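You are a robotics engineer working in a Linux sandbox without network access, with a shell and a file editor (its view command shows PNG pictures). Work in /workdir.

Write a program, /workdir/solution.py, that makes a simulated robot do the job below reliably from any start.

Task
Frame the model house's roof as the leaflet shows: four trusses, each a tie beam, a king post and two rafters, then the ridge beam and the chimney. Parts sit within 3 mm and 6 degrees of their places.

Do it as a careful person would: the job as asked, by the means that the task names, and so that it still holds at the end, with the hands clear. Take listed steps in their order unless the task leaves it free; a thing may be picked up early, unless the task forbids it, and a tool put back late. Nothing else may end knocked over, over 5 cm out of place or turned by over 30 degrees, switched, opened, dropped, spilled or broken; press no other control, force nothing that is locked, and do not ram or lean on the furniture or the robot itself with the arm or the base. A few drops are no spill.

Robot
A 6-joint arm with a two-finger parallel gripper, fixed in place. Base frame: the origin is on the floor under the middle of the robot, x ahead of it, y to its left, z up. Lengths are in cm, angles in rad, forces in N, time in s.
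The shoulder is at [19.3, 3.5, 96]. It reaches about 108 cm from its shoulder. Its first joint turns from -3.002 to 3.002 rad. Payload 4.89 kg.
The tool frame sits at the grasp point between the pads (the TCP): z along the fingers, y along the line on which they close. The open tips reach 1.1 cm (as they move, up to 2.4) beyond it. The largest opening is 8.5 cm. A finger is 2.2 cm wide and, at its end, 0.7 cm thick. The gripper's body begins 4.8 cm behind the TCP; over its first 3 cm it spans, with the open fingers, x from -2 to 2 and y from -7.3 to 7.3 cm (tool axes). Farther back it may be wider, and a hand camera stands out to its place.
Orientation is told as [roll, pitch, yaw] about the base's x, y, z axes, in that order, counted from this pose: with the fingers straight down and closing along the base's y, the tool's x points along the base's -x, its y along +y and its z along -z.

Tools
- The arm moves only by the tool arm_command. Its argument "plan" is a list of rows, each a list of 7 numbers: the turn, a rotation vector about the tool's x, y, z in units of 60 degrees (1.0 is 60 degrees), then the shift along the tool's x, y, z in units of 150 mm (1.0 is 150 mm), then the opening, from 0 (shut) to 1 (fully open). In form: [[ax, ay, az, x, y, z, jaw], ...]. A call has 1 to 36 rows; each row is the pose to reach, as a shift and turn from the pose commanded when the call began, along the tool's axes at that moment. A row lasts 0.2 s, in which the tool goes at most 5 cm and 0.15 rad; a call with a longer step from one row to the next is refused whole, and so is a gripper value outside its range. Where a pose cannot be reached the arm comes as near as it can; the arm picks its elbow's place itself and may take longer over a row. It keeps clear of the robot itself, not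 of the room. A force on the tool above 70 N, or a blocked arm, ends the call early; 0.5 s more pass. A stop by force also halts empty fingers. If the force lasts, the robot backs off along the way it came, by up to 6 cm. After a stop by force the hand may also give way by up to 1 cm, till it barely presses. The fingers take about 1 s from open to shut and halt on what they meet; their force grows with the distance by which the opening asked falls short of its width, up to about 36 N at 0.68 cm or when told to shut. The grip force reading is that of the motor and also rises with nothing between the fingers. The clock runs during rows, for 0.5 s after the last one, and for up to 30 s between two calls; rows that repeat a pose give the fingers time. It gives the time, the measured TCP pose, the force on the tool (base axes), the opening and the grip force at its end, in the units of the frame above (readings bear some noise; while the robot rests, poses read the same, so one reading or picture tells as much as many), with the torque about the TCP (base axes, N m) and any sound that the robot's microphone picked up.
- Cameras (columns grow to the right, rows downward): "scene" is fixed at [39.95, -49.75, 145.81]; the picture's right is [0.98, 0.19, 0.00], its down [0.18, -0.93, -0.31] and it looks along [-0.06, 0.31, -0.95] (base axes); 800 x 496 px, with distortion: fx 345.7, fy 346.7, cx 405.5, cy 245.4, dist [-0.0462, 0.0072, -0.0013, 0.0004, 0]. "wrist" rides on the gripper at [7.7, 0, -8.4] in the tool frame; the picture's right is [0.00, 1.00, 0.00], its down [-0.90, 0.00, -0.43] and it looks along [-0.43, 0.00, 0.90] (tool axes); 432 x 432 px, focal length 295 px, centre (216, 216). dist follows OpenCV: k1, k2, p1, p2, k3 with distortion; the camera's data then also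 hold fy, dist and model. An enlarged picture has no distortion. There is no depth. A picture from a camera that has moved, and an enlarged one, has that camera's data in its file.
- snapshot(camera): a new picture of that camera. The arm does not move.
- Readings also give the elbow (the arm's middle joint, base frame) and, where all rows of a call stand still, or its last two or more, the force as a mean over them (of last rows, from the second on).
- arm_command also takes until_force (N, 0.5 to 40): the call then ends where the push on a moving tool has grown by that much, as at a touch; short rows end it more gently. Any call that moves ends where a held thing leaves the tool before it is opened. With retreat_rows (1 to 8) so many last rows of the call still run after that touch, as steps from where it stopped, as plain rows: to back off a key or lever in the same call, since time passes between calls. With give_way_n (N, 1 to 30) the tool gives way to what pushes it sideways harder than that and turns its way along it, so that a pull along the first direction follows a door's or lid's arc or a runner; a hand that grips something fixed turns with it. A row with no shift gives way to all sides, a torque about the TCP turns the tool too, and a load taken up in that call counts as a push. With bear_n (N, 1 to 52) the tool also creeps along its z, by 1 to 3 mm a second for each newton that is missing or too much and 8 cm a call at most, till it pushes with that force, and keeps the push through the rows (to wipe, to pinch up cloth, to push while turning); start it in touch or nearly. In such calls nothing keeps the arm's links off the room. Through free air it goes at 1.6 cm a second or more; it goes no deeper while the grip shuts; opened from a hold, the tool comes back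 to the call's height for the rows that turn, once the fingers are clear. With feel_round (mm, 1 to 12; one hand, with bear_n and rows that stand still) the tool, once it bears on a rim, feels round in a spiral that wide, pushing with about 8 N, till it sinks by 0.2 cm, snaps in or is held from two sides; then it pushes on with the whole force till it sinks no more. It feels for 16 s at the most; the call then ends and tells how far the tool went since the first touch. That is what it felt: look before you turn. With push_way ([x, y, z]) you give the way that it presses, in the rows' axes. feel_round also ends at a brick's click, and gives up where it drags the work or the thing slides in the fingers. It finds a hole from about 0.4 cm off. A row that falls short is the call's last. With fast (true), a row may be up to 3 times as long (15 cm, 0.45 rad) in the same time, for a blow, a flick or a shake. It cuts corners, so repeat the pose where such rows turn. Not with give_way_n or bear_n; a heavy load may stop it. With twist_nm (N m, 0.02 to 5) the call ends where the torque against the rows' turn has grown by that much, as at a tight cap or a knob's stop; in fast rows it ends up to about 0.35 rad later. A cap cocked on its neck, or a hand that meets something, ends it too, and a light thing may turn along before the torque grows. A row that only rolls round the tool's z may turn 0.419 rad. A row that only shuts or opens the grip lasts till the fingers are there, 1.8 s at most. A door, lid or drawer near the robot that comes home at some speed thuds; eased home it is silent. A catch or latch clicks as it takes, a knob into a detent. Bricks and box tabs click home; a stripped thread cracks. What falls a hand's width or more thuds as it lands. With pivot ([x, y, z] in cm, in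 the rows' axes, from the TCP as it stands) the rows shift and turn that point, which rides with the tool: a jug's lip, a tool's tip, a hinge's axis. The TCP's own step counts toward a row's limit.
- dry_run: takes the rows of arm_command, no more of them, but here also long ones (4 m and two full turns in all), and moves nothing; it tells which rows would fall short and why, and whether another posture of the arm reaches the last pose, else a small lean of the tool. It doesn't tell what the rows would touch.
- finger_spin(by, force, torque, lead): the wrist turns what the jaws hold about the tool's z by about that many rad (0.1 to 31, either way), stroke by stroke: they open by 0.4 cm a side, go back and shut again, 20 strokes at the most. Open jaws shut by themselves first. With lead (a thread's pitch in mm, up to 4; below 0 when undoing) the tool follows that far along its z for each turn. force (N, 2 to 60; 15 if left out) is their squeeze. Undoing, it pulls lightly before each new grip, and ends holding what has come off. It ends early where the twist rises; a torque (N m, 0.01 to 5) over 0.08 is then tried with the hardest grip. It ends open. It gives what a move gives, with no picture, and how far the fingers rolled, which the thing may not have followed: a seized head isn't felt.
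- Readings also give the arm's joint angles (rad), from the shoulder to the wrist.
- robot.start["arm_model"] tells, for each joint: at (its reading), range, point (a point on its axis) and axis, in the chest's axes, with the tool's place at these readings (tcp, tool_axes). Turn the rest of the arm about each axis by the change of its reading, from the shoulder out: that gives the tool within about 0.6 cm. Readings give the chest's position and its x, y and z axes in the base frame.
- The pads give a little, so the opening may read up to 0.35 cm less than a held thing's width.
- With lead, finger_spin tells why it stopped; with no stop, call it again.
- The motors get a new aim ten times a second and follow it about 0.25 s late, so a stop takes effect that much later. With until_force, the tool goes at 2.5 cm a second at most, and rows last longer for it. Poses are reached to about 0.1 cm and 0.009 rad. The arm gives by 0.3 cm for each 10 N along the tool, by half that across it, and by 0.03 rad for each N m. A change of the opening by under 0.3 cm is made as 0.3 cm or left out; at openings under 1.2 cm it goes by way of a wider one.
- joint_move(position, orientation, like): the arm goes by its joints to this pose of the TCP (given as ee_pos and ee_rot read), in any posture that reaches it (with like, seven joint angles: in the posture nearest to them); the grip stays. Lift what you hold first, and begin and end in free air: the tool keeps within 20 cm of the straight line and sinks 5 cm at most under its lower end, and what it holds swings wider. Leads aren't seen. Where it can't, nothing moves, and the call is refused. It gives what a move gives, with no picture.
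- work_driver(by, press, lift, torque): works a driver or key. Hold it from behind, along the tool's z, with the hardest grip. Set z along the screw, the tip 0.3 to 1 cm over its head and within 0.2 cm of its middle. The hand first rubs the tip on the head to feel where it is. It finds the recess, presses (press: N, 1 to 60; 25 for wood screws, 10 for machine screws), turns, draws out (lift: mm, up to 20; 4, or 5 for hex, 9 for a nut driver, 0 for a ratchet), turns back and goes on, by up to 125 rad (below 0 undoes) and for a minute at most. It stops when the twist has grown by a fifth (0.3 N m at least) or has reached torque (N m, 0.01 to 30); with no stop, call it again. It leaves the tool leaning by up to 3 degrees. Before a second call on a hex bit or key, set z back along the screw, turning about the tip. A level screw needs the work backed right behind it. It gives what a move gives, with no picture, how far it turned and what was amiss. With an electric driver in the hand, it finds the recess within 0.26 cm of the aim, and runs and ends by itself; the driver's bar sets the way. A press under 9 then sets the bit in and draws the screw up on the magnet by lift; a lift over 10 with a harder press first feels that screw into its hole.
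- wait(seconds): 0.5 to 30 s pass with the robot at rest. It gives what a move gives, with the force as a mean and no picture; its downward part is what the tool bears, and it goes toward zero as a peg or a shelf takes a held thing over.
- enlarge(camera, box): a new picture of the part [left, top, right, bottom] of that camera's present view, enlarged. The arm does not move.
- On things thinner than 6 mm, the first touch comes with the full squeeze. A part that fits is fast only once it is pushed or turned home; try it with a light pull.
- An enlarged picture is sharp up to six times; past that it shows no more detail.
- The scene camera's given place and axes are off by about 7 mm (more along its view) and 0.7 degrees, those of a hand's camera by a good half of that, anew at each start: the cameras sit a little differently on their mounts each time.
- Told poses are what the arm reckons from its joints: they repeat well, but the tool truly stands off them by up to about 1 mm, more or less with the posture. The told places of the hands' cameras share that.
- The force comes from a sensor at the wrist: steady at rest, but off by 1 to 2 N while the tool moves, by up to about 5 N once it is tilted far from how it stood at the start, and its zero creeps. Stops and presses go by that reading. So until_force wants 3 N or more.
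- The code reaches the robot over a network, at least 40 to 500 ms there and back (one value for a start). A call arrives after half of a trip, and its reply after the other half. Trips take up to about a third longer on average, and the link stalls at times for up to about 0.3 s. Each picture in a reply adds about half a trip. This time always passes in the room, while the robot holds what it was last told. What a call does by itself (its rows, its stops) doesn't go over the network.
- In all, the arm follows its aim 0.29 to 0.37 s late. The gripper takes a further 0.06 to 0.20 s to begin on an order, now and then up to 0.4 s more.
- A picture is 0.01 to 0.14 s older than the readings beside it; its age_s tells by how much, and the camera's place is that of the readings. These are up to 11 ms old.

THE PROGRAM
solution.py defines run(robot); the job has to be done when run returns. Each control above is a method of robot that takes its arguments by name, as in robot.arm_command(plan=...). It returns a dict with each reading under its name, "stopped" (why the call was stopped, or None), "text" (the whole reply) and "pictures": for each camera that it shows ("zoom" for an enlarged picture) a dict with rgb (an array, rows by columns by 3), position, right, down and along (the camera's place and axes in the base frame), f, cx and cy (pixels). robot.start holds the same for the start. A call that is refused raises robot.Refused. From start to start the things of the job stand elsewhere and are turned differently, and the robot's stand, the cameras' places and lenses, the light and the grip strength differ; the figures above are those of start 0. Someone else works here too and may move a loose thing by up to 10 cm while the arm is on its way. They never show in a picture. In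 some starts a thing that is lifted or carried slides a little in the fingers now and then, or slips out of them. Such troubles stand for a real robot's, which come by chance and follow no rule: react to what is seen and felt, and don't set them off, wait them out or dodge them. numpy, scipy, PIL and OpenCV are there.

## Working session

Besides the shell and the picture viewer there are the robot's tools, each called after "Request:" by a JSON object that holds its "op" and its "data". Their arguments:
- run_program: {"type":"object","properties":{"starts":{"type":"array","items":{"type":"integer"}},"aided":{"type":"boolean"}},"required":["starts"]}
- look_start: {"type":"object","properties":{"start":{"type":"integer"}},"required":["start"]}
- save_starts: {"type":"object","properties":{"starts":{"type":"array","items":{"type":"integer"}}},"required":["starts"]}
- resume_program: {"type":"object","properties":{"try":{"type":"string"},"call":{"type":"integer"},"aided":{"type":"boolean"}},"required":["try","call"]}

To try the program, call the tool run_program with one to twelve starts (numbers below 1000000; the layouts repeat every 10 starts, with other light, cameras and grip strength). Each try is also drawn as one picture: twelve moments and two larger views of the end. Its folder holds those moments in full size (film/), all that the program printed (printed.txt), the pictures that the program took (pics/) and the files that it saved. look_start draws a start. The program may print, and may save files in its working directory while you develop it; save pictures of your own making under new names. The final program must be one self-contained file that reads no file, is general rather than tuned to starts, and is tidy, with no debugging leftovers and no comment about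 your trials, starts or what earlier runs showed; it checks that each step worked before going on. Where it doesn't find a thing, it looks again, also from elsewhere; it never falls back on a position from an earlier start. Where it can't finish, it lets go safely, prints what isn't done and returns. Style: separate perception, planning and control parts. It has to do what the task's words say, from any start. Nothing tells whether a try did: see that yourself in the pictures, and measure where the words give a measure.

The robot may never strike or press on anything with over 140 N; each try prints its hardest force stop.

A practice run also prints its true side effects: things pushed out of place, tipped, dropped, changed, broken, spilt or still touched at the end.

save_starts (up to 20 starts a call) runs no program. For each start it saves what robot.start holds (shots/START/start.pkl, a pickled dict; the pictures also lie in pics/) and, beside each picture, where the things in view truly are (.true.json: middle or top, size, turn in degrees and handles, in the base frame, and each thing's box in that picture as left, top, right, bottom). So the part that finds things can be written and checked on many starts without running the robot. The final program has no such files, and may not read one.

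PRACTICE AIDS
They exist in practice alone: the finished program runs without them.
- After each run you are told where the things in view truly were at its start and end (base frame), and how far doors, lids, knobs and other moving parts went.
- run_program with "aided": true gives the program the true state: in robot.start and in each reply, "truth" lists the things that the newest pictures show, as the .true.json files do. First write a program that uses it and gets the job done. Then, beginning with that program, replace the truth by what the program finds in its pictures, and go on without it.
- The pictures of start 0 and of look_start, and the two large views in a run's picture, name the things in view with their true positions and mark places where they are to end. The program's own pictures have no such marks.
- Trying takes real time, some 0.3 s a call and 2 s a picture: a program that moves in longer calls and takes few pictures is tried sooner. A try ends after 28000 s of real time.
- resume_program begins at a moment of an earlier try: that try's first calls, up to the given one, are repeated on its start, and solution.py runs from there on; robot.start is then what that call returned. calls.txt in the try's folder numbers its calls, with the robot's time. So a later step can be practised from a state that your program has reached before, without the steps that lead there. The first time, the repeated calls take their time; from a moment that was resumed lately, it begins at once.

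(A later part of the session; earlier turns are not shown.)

Request:
{"op": "run_program", "data": {"starts": [20,1,12,13,24,25,26,17,18,9], "aided": true}}

```text
start 20: the program ran to its end; ended at 42 s after 26 calls; force stops 0; side effects: none; picture: runs/009_start20/film.png
truly, at the start (base frame, cm): model house middle [63.5, -10.0, 77.8], turned -90.0 degrees; rafter middle [73.6, 8.1, 75.2], turned 121.0 degrees; rafter middle [48.6, 12.3, 74.7], turned 59.0 degrees; rafter middle [63.4, 14.6, 77.2], turned 90.0 degrees; rafter middle [80.8, -12.9, 74.7], turned 27.0 degrees; rafter middle [45.3, 15.9, 74.7], turned -91.0 degrees; rafter middle [64.6, 31.2, 77.2], turned -49.0 degrees; rafter middle [48.9, 29.4, 75.3], turned 145.0 degrees; rafter middle [81.0, 37.6, 74.7], turned -26.0 degrees; tie beam middle [60.3, -35.2, 74.7], turned -3.0 degrees; king post middle [54.0, -51.3, 79.5], turned -100.0 degrees; tie beam middle [46.0, -35.7, 74.7], turned -88.0 degrees; king post middle [58.6, -52.2, 79.5], turned -100.0 degrees; tie beam middle [82.0, -42.0, 74.7], turned -85.0 degrees; king post middle [63.2, -53.0, 79.5], turned -100.0 degrees; tie beam middle [66.2, -42.3, 74.7], turned 3.0 degrees
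truly, at the end (base frame, cm): model house middle [63.5, -10.0, 77.8], turned -90.0 degrees; rafter middle [73.6, 8.1, 75.2], turned 121.0 degrees; rafter middle [48.6, 12.3, 74.7], turned 59.0 degrees; rafter middle [63.4, 14.6, 77.2], turned 90.0 degrees; rafter middle [80.8, -12.9, 74.7], turned 27.0 degrees; rafter middle [45.3, 15.9, 74.7], turned -91.0 degrees; rafter middle [64.6, 31.2, 77.2], turned -49.0 degrees; rafter middle [48.9, 29.4, 75.3], turned 145.0 degrees; rafter middle [81.0, 37.6, 74.7], turned -26.0 degrees; tie beam middle [60.3, -35.2, 74.7], turned -3.0 degrees; king post middle [54.0, -51.3, 79.5], turned -100.0 degrees; tie beam middle [46.0, -35.7, 74.7], turned -88.0 degrees; king post middle [58.6, -52.2, 79.5], turned -100.0 degrees; tie beam middle [82.0, -42.0, 74.7], turned -85.0 degrees; king post middle [63.2, -53.0, 79.5], turned -100.0 degrees; tie beam middle [66.2, -42.3, 74.7], turned 3.0 degrees
[ 0.152 -0.228  2.009  1.781  1.569  0.149] [0.152, -0.229, 0.0, 2.011, 1.782, 1.569, 0.148] (np.float64(1.5888218580782548e-14), np.float64(0.0))
inner [0.07  0.005] [-0.001 -0.     0.     0.    -0.001  0.   ]
inner [0.166 0.005] [ 0.     0.001 -0.001 -0.     0.001  0.   ]
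inner [0.031 0.002] [-0.     0.001  0.001 -0.001 -0.    -0.001]
inner [0.063 0.   ] [-0.    -0.    -0.002 -0.002 -0.     0.001]
outer [0.092 0.   ] [ 0.    -0.001 -0.001  0.    -0.    -0.001]
outer [0.103 0.005] [-0.002 -0.    -0.    -0.001  0.    -0.001]
outer [0.191 0.003] [-0.     0.002 -0.002 -0.002 -0.    -0.   ]
outer [0.077 0.007] [ 0.001  0.    -0.002 -0.001 -0.    -0.001]
outer [0.18  0.006] [-0.001  0.002 -0.002 -0.002  0.001  0.001]
house [0.092 0.005] [ 0.001 -0.    -0.    -0.001  0.001  0.002]
house [0.051 0.008] [-0.001  0.    -0.    -0.001 -0.001 -0.001]
house [0.062 0.003] [ 0.001 -0.001 -0.     0.    -0.002  0.001]
house [0.039 0.005] [-0.002 -0.001  0.001 -0.001 -0.001 -0.002]

start 1: the program ran to its end; ended at 43 s after 26 calls; force stops 0; side effects: none; picture: runs/009_start1/film.png
truly, at the start (base frame, cm): model house middle [62.2, 46.6, 77.8], turned 140.0 degrees; rafter middle [30.4, 48.5, 75.2], turned -95.0 degrees; rafter middle [40.7, 43.4, 74.7], turned -45.0 degrees; rafter middle [41.5, 64.6, 75.3], turned 103.0 degrees; rafter middle [15.6, 53.7, 74.7], turned -22.0 degrees; rafter middle [15.9, 79.0, 74.7], turned -70.0 degrees; rafter middle [19.9, 61.2, 75.3], turned -6.0 degrees; rafter middle [32.5, 82.2, 74.7], turned -112.0 degrees; rafter middle [37.8, 73.3, 75.1], turned 87.0 degrees; tie beam middle [69.1, 29.7, 74.7], turned 43.0 degrees; king post middle [81.3, 13.6, 79.5], turned -42.0 degrees; tie beam middle [68.7, 22.3, 74.7], turned 52.0 degrees; king post middle [84.5, 17.0, 79.5], turned -42.0 degrees; tie beam middle [73.8, 18.2, 74.7], turned 59.0 degrees; king post middle [87.7, 20.5, 79.5], turned -42.0 degrees; tie beam middle [90.4, 8.0, 74.7], turned 63.0 degrees
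truly, at the end (base frame, cm): model house middle [62.2, 46.6, 77.8], turned 140.0 degrees; rafter middle [30.4, 48.5, 75.2], turned -95.0 degrees; rafter middle [40.7, 43.4, 74.7], turned -45.0 degrees; rafter middle [41.5, 64.6, 75.3], turned 103.0 degrees; rafter middle [15.6, 53.7, 74.7], turned -22.0 degrees; rafter middle [15.9, 79.0, 74.7], turned -70.0 degrees; rafter middle [19.9, 61.2, 75.3], turned -6.0 degrees; rafter middle [32.5, 82.2, 74.7], turned -112.0 degrees; rafter middle [37.8, 73.3, 75.1], turned 87.0 degrees; tie beam middle [69.1, 29.7, 74.7], turned 43.0 degrees; tie beam middle [68.7, 22.3, 74.7], turned 52.0 degrees; king post middle [84.5, 17.0, 79.5], turned -42.0 degrees; tie beam middle [73.8, 18.2, 74.7], turned 59.0 degrees; king post middle [87.7, 20.5, 79.5], turned -42.0 degrees; tie beam middle [90.4, 8.0, 74.7], turned 63.0 degrees; king post middle [90.8, 24.0, 79.5], turned -42.0 degrees
[ 0.089 -0.002  1.739  1.736  1.573  0.091] [0.089, -0.002, 0.0, 1.738, 1.737, 1.571, 0.089] (np.float64(0.0), np.float64(0.0))
inner [0.033 0.004] [ 0.001 -0.001 -0.     0.001 -0.001 -0.   ]
inner [0.055 0.004] [ 0.     0.001 -0.     0.001 -0.    -0.001]
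inner [0.116 0.004] [-0.    -0.001 -0.001 -0.001 -0.001 -0.   ]
inner [0.042 0.006] [-0.002  0.001 -0.    -0.001 -0.001 -0.002]
outer [0.135 0.01 ] [ 0.    -0.001  0.001  0.001  0.     0.   ]
outer [0.16  0.007] [-0.001  0.    -0.001 -0.    -0.001 -0.001]
outer [0.03  0.008] [ 0.001 -0.001  0.002  0.001  0.001  0.001]
outer [0.184 0.004] [-0.001 -0.     0.001  0.001 -0.     0.002]
outer [0.022 0.007] [ 0.     0.001 -0.001 -0.001 -0.001 -0.002]
house [0.455 0.01 ] [-0.001 -0.001 -0.     0.    -0.001  0.001]
house [0.06  0.005] [ 0.001  0.003 -0.005 -0.002  0.001  0.001]
house [0.045 0.007] [-0.     0.001 -0.003 -0.002  0.    -0.   ]
house [0.122 0.006] [ 0.002 -0.     0.001  0.002  0.001  0.003]

start 12: the program ran to its end; ended at 43 s after 26 calls; force stops 0; side effects: none; picture: runs/009_start12/film.png
truly, at the start (base frame, cm): model house middle [46.4, 45.7, 77.8], turned 46.0 degrees; rafter middle [12.6, 59.6, 75.3], turned -141.0 degrees; rafter middle [42.9, 67.0, 74.7], turned -125.0 degrees; rafter middle [26.0, 51.2, 74.7], turned 74.0 degrees; rafter middle [34.4, 68.9, 74.7], turned 62.0 degrees; rafter middle [2.8, 62.8, 74.7], turned 142.0 degrees; rafter middle [10.8, 72.1, 77.2], turned -45.0 degrees; rafter middle [14.1, 75.5, 77.2], turned -45.0 degrees; rafter middle [20.2, 85.1, 75.0], turned 41.0 degrees; tie beam middle [53.4, 32.9, 74.7], turned 45.0 degrees; king post middle [59.6, 5.8, 79.5], turned -49.0 degrees; tie beam middle [69.1, 49.5, 74.7], turned 119.0 degrees; king post middle [63.1, 8.9, 79.5], turned -49.0 degrees; tie beam middle [56.6, 28.6, 74.7], turned -132.0 degrees; king post middle [66.7, 12.0, 79.5], turned -49.0 degrees; tie beam middle [58.7, 17.9, 74.7], turned 43.0 degrees
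truly, at the end (base frame, cm): model house middle [46.4, 45.7, 77.8], turned 46.0 degrees; rafter middle [12.6, 59.6, 75.3], turned -141.0 degrees; rafter middle [42.9, 67.0, 74.7], turned -125.0 degrees; rafter middle [26.0, 51.2, 74.7], turned 74.0 degrees; rafter middle [34.4, 68.9, 74.7], turned 62.0 degrees; rafter middle [2.8, 62.8, 74.7], turned 142.0 degrees; rafter middle [10.8, 72.1, 77.2], turned -45.0 degrees; rafter middle [14.1, 75.5, 77.2], turned -45.0 degrees; rafter middle [20.2, 85.1, 75.0], turned 41.0 degrees; tie beam middle [53.4, 32.9, 74.7], turned 45.0 degrees; king post middle [59.6, 5.8, 79.5], turned -49.0 degrees; tie beam middle [69.1, 49.5, 74.7], turned 119.0 degrees; king post middle [63.1, 8.9, 79.5], turned -49.0 degrees; tie beam middle [56.6, 28.6, 74.7], turned -132.0 degrees; king post middle [66.7, 12.0, 79.5], turned -49.0 degrees; tie beam middle [58.7, 17.9, 74.7], turned 43.0 degrees
[0.254 0.196 1.497 1.693 1.571 0.254] [0.255, 0.195, 0.0, 1.497, 1.693, 1.571, 0.253] (np.float64(1.5888218580782548e-14), np.float64(0.0))
inner [0.049 0.003] [ 0.001 -0.     0.    -0.001 -0.    -0.001]
inner [0.083 0.004] [ 0.001 -0.    -0.001  0.002 -0.    -0.   ]
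inner [0.107 0.004] [-0.     0.    -0.     0.    -0.001 -0.   ]
inner [0.047 0.009] [-0.001  0.001 -0.001 -0.    -0.     0.   ]
outer [0.073 0.003] [-0.     0.001 -0.001  0.001 -0.001 -0.   ]
outer [0.071 0.005] [-0.    -0.001 -0.     0.     0.001  0.002]
outer [0.043 0.002] [-0.     0.     0.001 -0.    -0.    -0.   ]
outer [0.148 0.009] [-0.001 -0.001  0.001  0.001 -0.001 -0.001]
outer [0.147 0.005] [ 0.001 -0.001  0.001  0.001  0.     0.001]
house [0.061 0.001] [ 0.    -0.001  0.002  0.001 -0.     0.   ]
house [0.054 0.002] [-0.001 -0.    -0.001  0.     0.001  0.   ]
house [0.071 0.005] [-0.001  0.001 -0.001 -0.001 -0.     0.001]
house [0.077 0.007] [-0.001 -0.001 -0.001 -0.001 -0.     0.   ]

start 13: the program ran to its end; ended at 43 s after 26 calls; force stops 0; side effects: none; picture: runs/009_start13/film.png
truly, at the start (base frame, cm): model house middle [46.0, 56.9, 77.8], turned -42.0 degrees; rafter middle [57.7, 67.4, 74.7], turned 106.0 degrees; rafter middle [26.3, 68.8, 77.2], turned 127.0 degrees; rafter middle [38.7, 81.8, 75.0], turned -7.0 degrees; rafter middle [31.4, 74.7, 75.8], turned 81.0 degrees; rafter middle [14.9, 89.9, 74.7], turned -161.0 degrees; rafter middle [19.4, 61.9, 74.7], turned 134.0 degrees; rafter middle [12.9, 61.4, 74.7], turned 123.0 degrees; rafter middle [31.3, 96.8, 75.1], turned 98.0 degrees; tie beam middle [56.2, 41.7, 74.7], turned 46.0 degrees; king post middle [77.8, 22.5, 79.5], turned -27.0 degrees; tie beam middle [64.7, 39.9, 74.7], turned 31.0 degrees; king post middle [80.0, 26.7, 79.5], turned -27.0 degrees; tie beam middle [59.6, 22.1, 74.7], turned 144.0 degrees; king post middle [82.1, 30.9, 79.5], turned -27.0 degrees; tie beam middle [76.3, 40.8, 74.7], turned 37.0 degrees
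truly, at the end (base frame, cm): model house middle [46.0, 56.9, 77.8], turned -42.0 degrees; rafter middle [57.7, 67.4, 74.7], turned 106.0 degrees; rafter middle [26.3, 68.8, 77.2], turned 127.0 degrees; rafter middle [38.7, 81.8, 75.0], turned -7.0 degrees; rafter middle [31.4, 74.7, 75.8], turned 81.0 degrees; rafter middle [14.9, 89.9, 74.7], turned -161.0 degrees; rafter middle [19.4, 61.9, 74.7], turned 134.0 degrees; rafter middle [12.9, 61.4, 74.7], turned 123.0 degrees; rafter middle [31.3, 96.8, 75.1], turned 98.0 degrees; tie beam middle [56.2, 41.7, 74.7], turned 46.0 degrees; king post middle [77.8, 22.5, 79.5], turned -27.0 degrees; tie beam middle [64.7, 39.9, 74.7], turned 31.0 degrees; king post middle [80.0, 26.7, 79.5], turned -27.0 degrees; tie beam middle [59.6, 22.1, 74.7], turned 144.0 degrees; king post middle [82.1, 30.9, 79.5], turned -27.0 degrees; tie beam middle [76.3, 40.8, 74.7], turned 37.0 degrees
[ 1.104 -0.067  1.773  1.706  1.571  1.104] [1.103, -0.066, 0.0, 1.773, 1.707, 1.571, 1.103] (np.float64(1.6758116906701664e-14), np.float64(0.0))
inner [0.065 0.002] [-0.     0.     0.001  0.     0.    -0.   ]
inner [0.145 0.007] [ 0.     0.001  0.001  0.001  0.002 -0.001]
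inner [0.205 0.007] [-0.     0.    -0.001 -0.001  0.001 -0.   ]
inner [0.044 0.003] [-0.001  0.    -0.    -0.001 -0.001 -0.001]
outer [0.111 0.002] [-0.     0.     0.001  0.001 -0.     0.002]
outer [0.102 0.002] [-0.     0.001 -0.002 -0.001 -0.     0.001]
outer [0.102 0.005] [ 0.    -0.001  0.001  0.003  0.     0.   ]
outer [0.09  0.004] [ 0.001  0.001 -0.    -0.001 -0.001 -0.001]
outer [0.039 0.006] [-0.    -0.001  0.     0.001  0.001 -0.   ]
house [0.118 0.004] [ 0.001 -0.    -0.     0.     0.001  0.003]
house [0.133 0.006] [-0.001 -0.001  0.001  0.001  0.001 -0.   ]
house [0.124 0.004] [0.    0.    0.001 0.001 0.001 0.   ]
house [0.104 0.008] [ 0.    -0.001 -0.001  0.001 -0.    -0.   ]

start 24: the program ran to its end; ended at 43 s after 26 calls; force stops 0; side effects: none; picture: runs/009_start24/film.png
truly, at the start (base frame, cm): model house middle [55.5, 48.5, 77.8], turned -45.0 degrees; rafter middle [23.7, 55.9, 74.7], turned 132.0 degrees; rafter middle [35.1, 45.8, 74.7], turned 121.0 degrees; rafter middle [31.9, 61.4, 75.8], turned 5.0 degrees; rafter middle [62.3, 68.9, 74.7], turned -24.0 degrees; rafter middle [13.2, 74.8, 74.7], turned 22.0 degrees; rafter middle [43.8, 82.1, 74.7], turned -168.0 degrees; rafter middle [27.9, 71.9, 75.3], turned -51.0 degrees; rafter middle [54.2, 81.7, 74.7], turned 42.0 degrees; tie beam middle [62.1, 29.2, 74.7], turned 41.0 degrees; king post middle [78.6, 13.0, 79.5], turned -47.0 degrees; tie beam middle [74.7, 31.3, 74.7], turned -126.0 degrees; king post middle [82.0, 16.2, 79.5], turned -47.0 degrees; tie beam middle [84.1, 46.3, 74.7], turned 132.0 degrees; king post middle [85.5, 19.4, 79.5], turned -47.0 degrees; tie beam middle [79.4, 24.9, 74.7], turned 37.0 degrees
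truly, at the end (base frame, cm): model house middle [55.5, 48.5, 77.8], turned -45.0 degrees; rafter middle [23.7, 55.9, 74.7], turned 132.0 degrees; rafter middle [35.1, 45.8, 74.7], turned 121.0 degrees; rafter middle [31.9, 61.4, 75.8], turned 5.0 degrees; rafter middle [62.3, 68.9, 74.7], turned -24.0 degrees; rafter middle [13.2, 74.8, 74.7], turned 22.0 degrees; rafter middle [43.8, 82.1, 74.7], turned -168.0 degrees; rafter middle [27.9, 71.9, 75.3], turned -51.0 degrees; rafter middle [54.2, 81.7, 74.7], turned 42.0 degrees; tie beam middle [62.1, 29.2, 74.7], turned 41.0 degrees; king post middle [78.6, 13.0, 79.5], turned -47.0 degrees; tie beam middle [74.7, 31.3, 74.7], turned -126.0 degrees; king post middle [82.0, 16.2, 79.5], turned -47.0 degrees; tie beam middle [84.1, 46.3, 74.7], turned 132.0 degrees; king post middle [85.5, 19.4, 79.5], turned -47.0 degrees; tie beam middle [79.4, 24.9, 74.7], turned 37.0 degrees
[0.836 0.142 1.76  1.902 1.571 0.836] [0.836, 0.141, 0.0, 1.761, 1.902, 1.571, 0.836] (np.float64(1.4210854715202004e-14), np.float64(0.0))
inner [0.058 0.005] [-0.001  0.001 -0.001 -0.    -0.001 -0.001]
inner [0.108 0.008] [-0. -0. -0.  0. -0. -0.]
inner [0.073 0.007] [-0.     0.     0.     0.001 -0.     0.001]
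inner [0.053 0.008] [-0.     0.001  0.     0.002  0.001  0.002]
outer [0.128 0.006] [ 0.    -0.     0.001  0.     0.001  0.   ]
outer [0.089 0.005] [ 0.    -0.002  0.002  0.001 -0.     0.   ]
outer [0.074 0.007] [ 0.001 -0.001  0.001  0.     0.001 -0.   ]
outer [0.199 0.003] [ 0.    -0.001  0.001  0.001  0.001  0.   ]
outer [0.116 0.002] [-0.     0.001 -0.002 -0.001 -0.    -0.   ]
house [0.309 0.008] [-0.001 -0.     0.001  0.    -0.    -0.002]
house [0.069 0.003] [-0.001  0.     0.001 -0.    -0.001 -0.001]
house [0.055 0.005] [ 0.001  0.    -0.002 -0.001  0.001  0.002]
house [0.051 0.002] [-0.    -0.    -0.     0.     0.    -0.001]

start 25: the program ran to its end; ended at 42 s after 26 calls; force stops 0; side effects: none; picture: runs/009_start25/film.png
truly, at the start (base frame, cm): model house middle [59.7, 44.2, 77.8], turned -46.0 degrees; rafter middle [19.0, 57.5, 74.7], turned 121.0 degrees; rafter middle [44.3, 80.2, 74.7], turned 10.0 degrees; rafter middle [48.7, 58.5, 74.7], turned 14.0 degrees; rafter middle [57.9, 69.2, 74.7], turned 44.0 degrees; rafter middle [39.8, 80.0, 75.1], turned -174.0 degrees; rafter middle [17.5, 56.1, 74.7], turned 117.0 degrees; rafter middle [22.8, 78.8, 74.7], turned -10.0 degrees; rafter middle [50.8, 75.5, 74.7], turned 92.0 degrees; tie beam middle [62.1, 19.1, 74.7], turned 140.0 degrees; king post middle [81.9, 18.8, 79.5], turned -61.0 degrees; tie beam middle [75.9, 31.9, 74.7], turned 65.0 degrees; king post middle [86.0, 21.0, 79.5], turned -61.0 degrees; tie beam middle [77.6, 22.8, 74.7], turned 45.0 degrees; king post middle [90.1, 23.3, 79.5], turned -61.0 degrees; tie beam middle [101.3, 18.0, 74.7], turned -143.0 degrees
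truly, at the end (base frame, cm): model house middle [59.7, 44.2, 77.8], turned -46.0 degrees; rafter middle [19.0, 57.5, 74.7], turned 121.0 degrees; rafter middle [44.3, 80.2, 74.7], turned 10.0 degrees; rafter middle [48.7, 58.5, 74.7], turned 14.0 degrees; rafter middle [57.9, 69.2, 74.7], turned 44.0 degrees; rafter middle [39.8, 80.0, 75.1], turned -174.0 degrees; rafter middle [17.5, 56.1, 74.7], turned 117.0 degrees; rafter middle [22.8, 78.8, 74.7], turned -10.0 degrees; rafter middle [50.8, 75.5, 74.7], turned 92.0 degrees; tie beam middle [62.1, 19.1, 74.7], turned 140.0 degrees; tie beam middle [75.9, 31.9, 74.7], turned 65.0 degrees; king post middle [86.0, 21.0, 79.5], turned -61.0 degrees; tie beam middle [77.6, 22.8, 74.7], turned 45.0 degrees; king post middle [90.1, 23.3, 79.5], turned -61.0 degrees; tie beam middle [101.3, 18.0, 74.7], turned -143.0 degrees; king post middle [94.3, 25.6, 79.5], turned -61.0 degrees
[-2.800e-01 -1.000e-03  1.953e+00  1.951e+00  1.569e+00 -2.800e-01] [-0.279, 0.0, 0.0, 1.953, 1.951, 1.569, -0.279] (np.float64(2.7478019859472624e-15), np.float64(0.0))
inner [0.05  0.004] [ 0.     0.001  0.001  0.    -0.001  0.   ]
inner [0.107 0.006] [-0.    -0.    -0.     0.    -0.     0.001]
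inner [0.092 0.006] [-0.001  0.     0.    -0.    -0.001 -0.001]
inner [0.152 0.002] [ 0.001  0.001 -0.001  0.    -0.002 -0.001]
outer [0.063 0.006] [ 0.001  0.001 -0.001 -0.002  0.001 -0.   ]
outer [0.076 0.007] [ 0.001  0.    -0.001  0.001  0.001  0.   ]
outer [0.147 0.004] [-0.001  0.001 -0.001 -0.001  0.    -0.001]
outer [0.095 0.004] [ 0.    -0.    -0.    -0.001  0.     0.   ]
outer [0.102 0.002] [ 0.    -0.001  0.001 -0.     0.     0.001]
house [0.246 0.005] [-0.    -0.001  0.002  0.001  0.001 -0.   ]
house [0.116 0.006] [ 0.001  0.    -0.002 -0.     0.001  0.001]
house [0.061 0.006] [-0.    -0.001  0.001  0.     0.    -0.001]
house [0.026 0.007] [ 0.    -0.    -0.     0.     0.002  0.003]

start 26: the program ran to its end; ended at 50 s after 26 calls; force stops 0; side effects: none; picture: runs/009_start26/film.png
truly, at the start (base frame, cm): model house middle [52.2, 43.9, 77.8], turned -42.0 degrees; rafter middle [24.4, 48.9, 74.7], turned -49.0 degrees; rafter middle [35.6, 52.8, 75.0], turned 38.0 degrees; rafter middle [56.5, 61.8, 74.7], turned 83.0 degrees; rafter middle [27.6, 57.8, 75.3], turned -164.0 degrees; rafter middle [11.6, 63.0, 74.7], turned -143.0 degrees; rafter middle [21.3, 69.9, 77.2], turned -48.0 degrees; rafter middle [19.4, 80.3, 74.7], turned -165.0 degrees; rafter middle [22.8, 71.9, 75.3], turned 0.0 degrees; tie beam middle [61.5, 26.8, 74.7], turned -144.0 degrees; king post middle [76.0, 0.8, 79.5], turned -25.0 degrees; tie beam middle [64.8, 20.1, 74.7], turned 49.0 degrees; king post middle [78.0, 5.1, 79.5], turned -25.0 degrees; tie beam middle [73.7, 20.0, 74.7], turned -126.0 degrees; king post middle [80.0, 9.3, 79.5], turned -25.0 degrees; tie beam middle [81.3, 40.8, 74.7], turned -62.0 degrees
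truly, at the end (base frame, cm): model house middle [52.2, 43.9, 77.8], turned -42.0 degrees; rafter middle [24.4, 48.9, 74.7], turned -49.0 degrees; rafter middle [35.6, 52.8, 75.0], turned 38.0 degrees; rafter middle [56.5, 61.8, 74.7], turned 83.0 degrees; rafter middle [27.6, 57.8, 75.3], turned -164.0 degrees; rafter middle [11.6, 63.0, 74.7], turned -143.0 degrees; rafter middle [21.3, 69.9, 77.2], turned -48.0 degrees; rafter middle [19.4, 80.3, 74.7], turned -165.0 degrees; rafter middle [22.8, 71.9, 75.3], turned 0.0 degrees; tie beam middle [61.5, 26.8, 74.7], turned -144.0 degrees; king post middle [76.0, 0.8, 79.5], turned -25.0 degrees; tie beam middle [64.8, 20.1, 74.7], turned 49.0 degrees; king post middle [78.0, 5.1, 79.5], turned -25.0 degrees; tie beam middle [73.7, 20.0, 74.7], turned -126.0 degrees; king post middle [80.0, 9.3, 79.5], turned -25.0 degrees; tie beam middle [81.3, 40.8, 74.7], turned -62.0 degrees
[1.042 0.083 1.833 1.915 1.571 1.042] [1.042, 0.082, 0.0, 1.833, 1.916, 1.571, 1.042] (np.float64(1.6280579355608324e-14), np.float64(0.0))
inner [0.032 0.004] [ 0.    -0.     0.001  0.002 -0.001 -0.002]
inner [0.041 0.003] [ 0.    -0.001  0.001  0.    -0.001 -0.002]
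inner [0.087 0.006] [ 0.001  0.001 -0.001  0.    -0.001  0.001]
inner [0.158 0.004] [ 0.001  0.001  0.    -0.     0.     0.001]
outer [0.084 0.003] [ 0.     0.    -0.001 -0.    -0.     0.   ]
outer [0.126 0.006] [-0.001 -0.    -0.     0.     0.001  0.   ]
outer [0.077 0.007] [ 0.     0.    -0.001 -0.     0.001  0.   ]
outer [0.172 0.004] [ 0.     0.001 -0.001 -0.001 -0.001 -0.001]
outer [0.15  0.006] [-0.001  0.     0.     0.     0.001 -0.001]
house [0.164 0.003] [ 0.002  0.    -0.001 -0.    -0.     0.002]
house [0.041 0.004] [ 0.    -0.001 -0.     0.    -0.    -0.001]
house [0.07  0.008] [-0.     0.    -0.001 -0.002 -0.    -0.   ]
house [0.052 0.003] [ 0.     0.    -0.    -0.001  0.002  0.001]

start 17: the program ran to its end; ended at 43 s after 26 calls; force stops 0; side effects: none; picture: runs/009_start17/film.png
truly, at the start (base frame, cm): model house middle [38.8, 49.6, 77.8], turned -43.0 degrees; rafter middle [38.9, 76.5, 74.7], turned -123.0 degrees; rafter middle [19.8, 64.6, 75.3], turned -73.0 degrees; rafter middle [23.0, 64.4, 77.2], turned 138.0 degrees; rafter middle [51.3, 64.2, 74.7], turned 35.0 degrees; rafter middle [21.6, 92.8, 74.7], turned -119.0 degrees; rafter middle [-3.1, 80.2, 74.7], turned 25.0 degrees; rafter middle [-0.9, 61.3, 74.7], turned -23.0 degrees; rafter middle [12.9, 79.4, 75.8], turned 37.0 degrees; tie beam middle [55.4, 30.6, 74.7], turned 74.0 degrees; king post middle [61.1, 13.3, 79.5], turned -53.0 degrees; tie beam middle [48.5, 14.6, 74.7], turned -35.0 degrees; king post middle [64.9, 16.1, 79.5], turned -53.0 degrees; tie beam middle [63.8, 49.3, 74.7], turned -46.0 degrees; king post middle [68.6, 19.0, 79.5], turned -53.0 degrees; tie beam middle [64.2, 25.2, 74.7], turned 43.0 degrees
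truly, at the end (base frame, cm): model house middle [38.8, 49.6, 77.8], turned -43.0 degrees; rafter middle [38.9, 76.5, 74.7], turned -123.0 degrees; rafter middle [19.8, 64.6, 75.3], turned -73.0 degrees; rafter middle [23.0, 64.4, 77.2], turned 138.0 degrees; rafter middle [51.3, 64.2, 74.7], turned 35.0 degrees; rafter middle [21.6, 92.8, 74.7], turned -119.0 degrees; rafter middle [-3.1, 80.2, 74.7], turned 25.0 degrees; rafter middle [-0.9, 61.3, 74.7], turned -23.0 degrees; rafter middle [12.9, 79.4, 75.8], turned 37.0 degrees; tie beam middle [55.4, 30.6, 74.7], turned 74.0 degrees; king post middle [61.1, 13.3, 79.5], turned -53.0 degrees; tie beam middle [48.5, 14.6, 74.7], turned -35.0 degrees; king post middle [64.9, 16.1, 79.5], turned -53.0 degrees; tie beam middle [63.8, 49.3, 74.7], turned -46.0 degrees; king post middle [68.6, 19.0, 79.5], turned -53.0 degrees; tie beam middle [64.2, 25.2, 74.7], turned 43.0 degrees
[-0.083  0.023  1.861  1.884  1.571 -0.085] [-0.082, 0.023, 0.0, 1.861, 1.883, 1.571, -0.084] (np.float64(1.5987211554602254e-14), np.float64(0.0))
inner [0.061 0.003] [ 0.001  0.    -0.002 -0.001  0.    -0.   ]
inner [0.053 0.003] [-0.001 -0.001  0.     0.001 -0.001 -0.001]
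inner [0.141 0.006] [ 0.001  0.    -0.001 -0.001 -0.002  0.   ]
inner [0.096 0.01 ] [ 0.     0.     0.     0.    -0.001  0.   ]
outer [0.072 0.006] [-0.    -0.001  0.001  0.002 -0.001 -0.   ]
outer [0.202 0.011] [-0.001 -0.001  0.002  0.001 -0.    -0.001]
outer [0.222 0.004] [ 0.     0.001 -0.001 -0.     0.001  0.001]
outer [0.07  0.005] [-0.001 -0.001  0.001 -0.     0.001  0.   ]
outer [0.161 0.008] [ 0.001 -0.002  0.003  0.001  0.001 -0.   ]
house [0.153 0.006] [ 0.001  0.    -0.001 -0.002 -0.001  0.   ]
house [0.045 0.005] [-0.001 -0.001  0.001  0.001  0.     0.001]
house [0.056 0.005] [-0.001 -0.001 -0.001 -0.002 -0.001 -0.002]
house [0.088 0.004] [ 0.002 -0.     0.001 -0.002  0.     0.001]

start 18: the program ran to its end; ended at 49 s after 26 calls; force stops 0; side effects: none; picture: runs/009_start18/film.png
truly, at the start (base frame, cm): model house middle [57.3, -15.3, 77.8], turned -90.0 degrees; rafter middle [57.4, 7.1, 75.3], turned 164.0 degrees; rafter middle [44.3, 11.9, 74.7], turned -101.0 degrees; rafter middle [77.5, -11.2, 74.7], turned 17.0 degrees; rafter middle [90.6, 18.3, 74.7], turned -91.0 degrees; rafter middle [43.9, 25.0, 75.1], turned -121.0 degrees; rafter middle [59.7, 21.6, 75.3], turned -86.0 degrees; rafter middle [39.4, 11.8, 74.7], turned -89.0 degrees; rafter middle [75.6, 24.2, 74.7], turned -142.0 degrees; tie beam middle [56.6, -32.0, 74.7], turned 6.0 degrees; king post middle [50.9, -61.6, 79.5], turned -83.0 degrees; tie beam middle [77.9, -46.5, 74.7], turned -100.0 degrees; king post middle [55.6, -61.0, 79.5], turned -83.0 degrees; tie beam middle [41.1, -53.8, 74.7], turned 101.0 degrees; king post middle [60.2, -60.5, 79.5], turned -83.0 degrees; tie beam middle [62.1, -46.5, 74.7], turned 3.0 degrees
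truly, at the end (base frame, cm): model house middle [57.3, -15.3, 77.8], turned -90.0 degrees; rafter middle [57.4, 7.1, 75.3], turned 164.0 degrees; rafter middle [44.3, 11.9, 74.7], turned -101.0 degrees; rafter middle [77.5, -11.2, 74.7], turned 17.0 degrees; rafter middle [90.6, 18.3, 74.7], turned -91.0 degrees; rafter middle [43.9, 25.0, 75.1], turned -121.0 degrees; rafter middle [59.7, 21.6, 75.3], turned -86.0 degrees; rafter middle [39.4, 11.8, 74.7], turned -89.0 degrees; rafter middle [75.6, 24.2, 74.7], turned -142.0 degrees; tie beam middle [56.6, -32.0, 74.7], turned 6.0 degrees; king post middle [50.9, -61.6, 79.5], turned -83.0 degrees; tie beam middle [77.9, -46.5, 74.7], turned -100.0 degrees; king post middle [55.6, -61.0, 79.5], turned -83.0 degrees; tie beam middle [41.1, -53.8, 74.7], turned 101.0 degrees; king post middle [60.2, -60.5, 79.5], turned -83.0 degrees; tie beam middle [62.1, -46.5, 74.7], turned 3.0 degrees
[-0.098 -0.085  1.866  1.781  1.571 -0.096] [-0.098, -0.084, 0.0, 1.864, 1.78, 1.571, -0.098] (np.float64(1.464821375527116e-14), np.float64(0.0))
inner [0.042 0.007] [ 0.    -0.     0.001  0.002  0.001 -0.001]
inner [0.153 0.009] [ 0.001 -0.001  0.002  0.001  0.     0.001]
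inner [0.129 0.005] [-0.     0.001  0.001  0.001  0.001 -0.   ]
inner [0.043 0.003] [-0.     0.001  0.     0.    -0.    -0.   ]
outer [0.111 0.004] [-0.001  0.001 -0.001 -0.001  0.001 -0.001]
outer [0.138 0.007] [ 0.    -0.    -0.001 -0.001  0.001 -0.001]
outer [0.114 0.005] [-0.001 -0.001  0.     0.001  0.001  0.   ]
outer [0.11  0.007] [-0.     0.001 -0.    -0.001  0.001 -0.   ]
outer [0.189 0.003] [-0.    -0.001 -0.     0.001 -0.001 -0.   ]
house [0.275 0.005] [-0.001  0.     0.001  0.001 -0.     0.   ]
house [0.059 0.003] [ 0.    -0.001  0.001 -0.    -0.     0.001]
house [0.068 0.01 ] [-0.     0.001  0.     0.    -0.    -0.001]
house [0.092 0.01 ] [-0.001 -0.001 -0.    -0.001 -0.001 -0.   ]

start 9: the program ran to its end; ended at 51 s after 26 calls; force stops 0; side effects: none; picture: runs/009_start9/film.png
truly, at the start (base frame, cm): model house middle [52.3, 56.3, 77.8], turned -40.0 degrees; rafter middle [15.1, 67.0, 74.7], turned 59.0 degrees; rafter middle [30.0, 88.9, 75.3], turned -42.0 degrees; rafter middle [59.0, 80.1, 74.7], turned -46.0 degrees; rafter middle [48.7, 90.9, 74.7], turned 87.0 degrees; rafter middle [26.8, 94.4, 75.3], turned -171.0 degrees; rafter middle [18.7, 86.1, 77.2], turned -44.0 degrees; rafter middle [21.9, 89.5, 77.2], turned -44.0 degrees; tie beam middle [65.7, 43.3, 74.7], turned 44.0 degrees; king post middle [77.3, 24.0, 79.5], turned -70.0 degrees; tie beam middle [67.2, 40.2, 74.7], turned 45.0 degrees; king post middle [81.7, 25.6, 79.5], turned -70.0 degrees; tie beam middle [70.0, 37.5, 74.7], turned 43.0 degrees; king post middle [86.1, 27.2, 79.5], turned -70.0 degrees; tie beam middle [69.8, 27.5, 74.7], turned 46.0 degrees; king post middle [90.5, 28.9, 79.5], turned -70.0 degrees
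truly, at the end (base frame, cm): model house middle [52.3, 56.3, 77.8], turned -40.0 degrees; rafter middle [15.1, 67.0, 74.7], turned 59.0 degrees; rafter middle [30.0, 88.9, 75.3], turned -42.0 degrees; rafter middle [59.0, 80.1, 74.7], turned -46.0 degrees; rafter middle [48.7, 90.9, 74.7], turned 87.0 degrees; rafter middle [26.8, 94.4, 75.3], turned -171.0 degrees; rafter middle [18.7, 86.1, 77.2], turned -44.0 degrees; rafter middle [21.9, 89.5, 77.2], turned -44.0 degrees; tie beam middle [65.7, 43.3, 74.7], turned 44.0 degrees; king post middle [77.3, 24.0, 79.5], turned -70.0 degrees; tie beam middle [67.2, 40.2, 74.7], turned 45.0 degrees; king post middle [81.7, 25.6, 79.5], turned -70.0 degrees; tie beam middle [70.0, 37.5, 74.7], turned 43.0 degrees; king post middle [86.1, 27.2, 79.5], turned -70.0 degrees; tie beam middle [69.8, 27.5, 74.7], turned 46.0 degrees; king post middle [90.5, 28.9, 79.5], turned -70.0 degrees
[0.8   0.278 1.605 1.882 1.571 0.8  ] [0.801, 0.278, 0.0, 1.604, 1.881, 1.573, 0.801] (np.float64(0.0), np.float64(0.0))
inner [0.041 0.002] [ 0.001  0.001 -0.001  0.    -0.001  0.001]
inner [0.079 0.006] [-0.     0.     0.     0.     0.     0.002]
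inner [0.046 0.005] [-0.     0.    -0.     0.001  0.    -0.   ]
inner [0.057 0.004] [-0.    -0.001  0.001  0.002  0.001 -0.   ]
outer [0.079 0.004] [-0.     0.001 -0.001 -0.002 -0.    -0.   ]
outer [0.055 0.004] [-0.001  0.001 -0.    -0.     0.001  0.002]
outer [0.089 0.006] [ 0.    -0.001  0.002  0.002 -0.001 -0.001]
outer [0.095 0.005] [-0.     0.     0.001  0.002  0.    -0.   ]
outer [0.112 0.002] [-0.     0.    -0.     0.002 -0.001  0.001]
house [0.249 0.005] [ 0.001 -0.     0.001  0.001  0.001 -0.001]
house [0.045 0.011] [-0.001 -0.002  0.002  0.001 -0.     0.   ]
house [0.105 0.005] [-0.    -0.001  0.001  0.     0.    -0.   ]
house [0.068 0.008] [-0.     0.    -0.     0.001  0.     0.   ]
```

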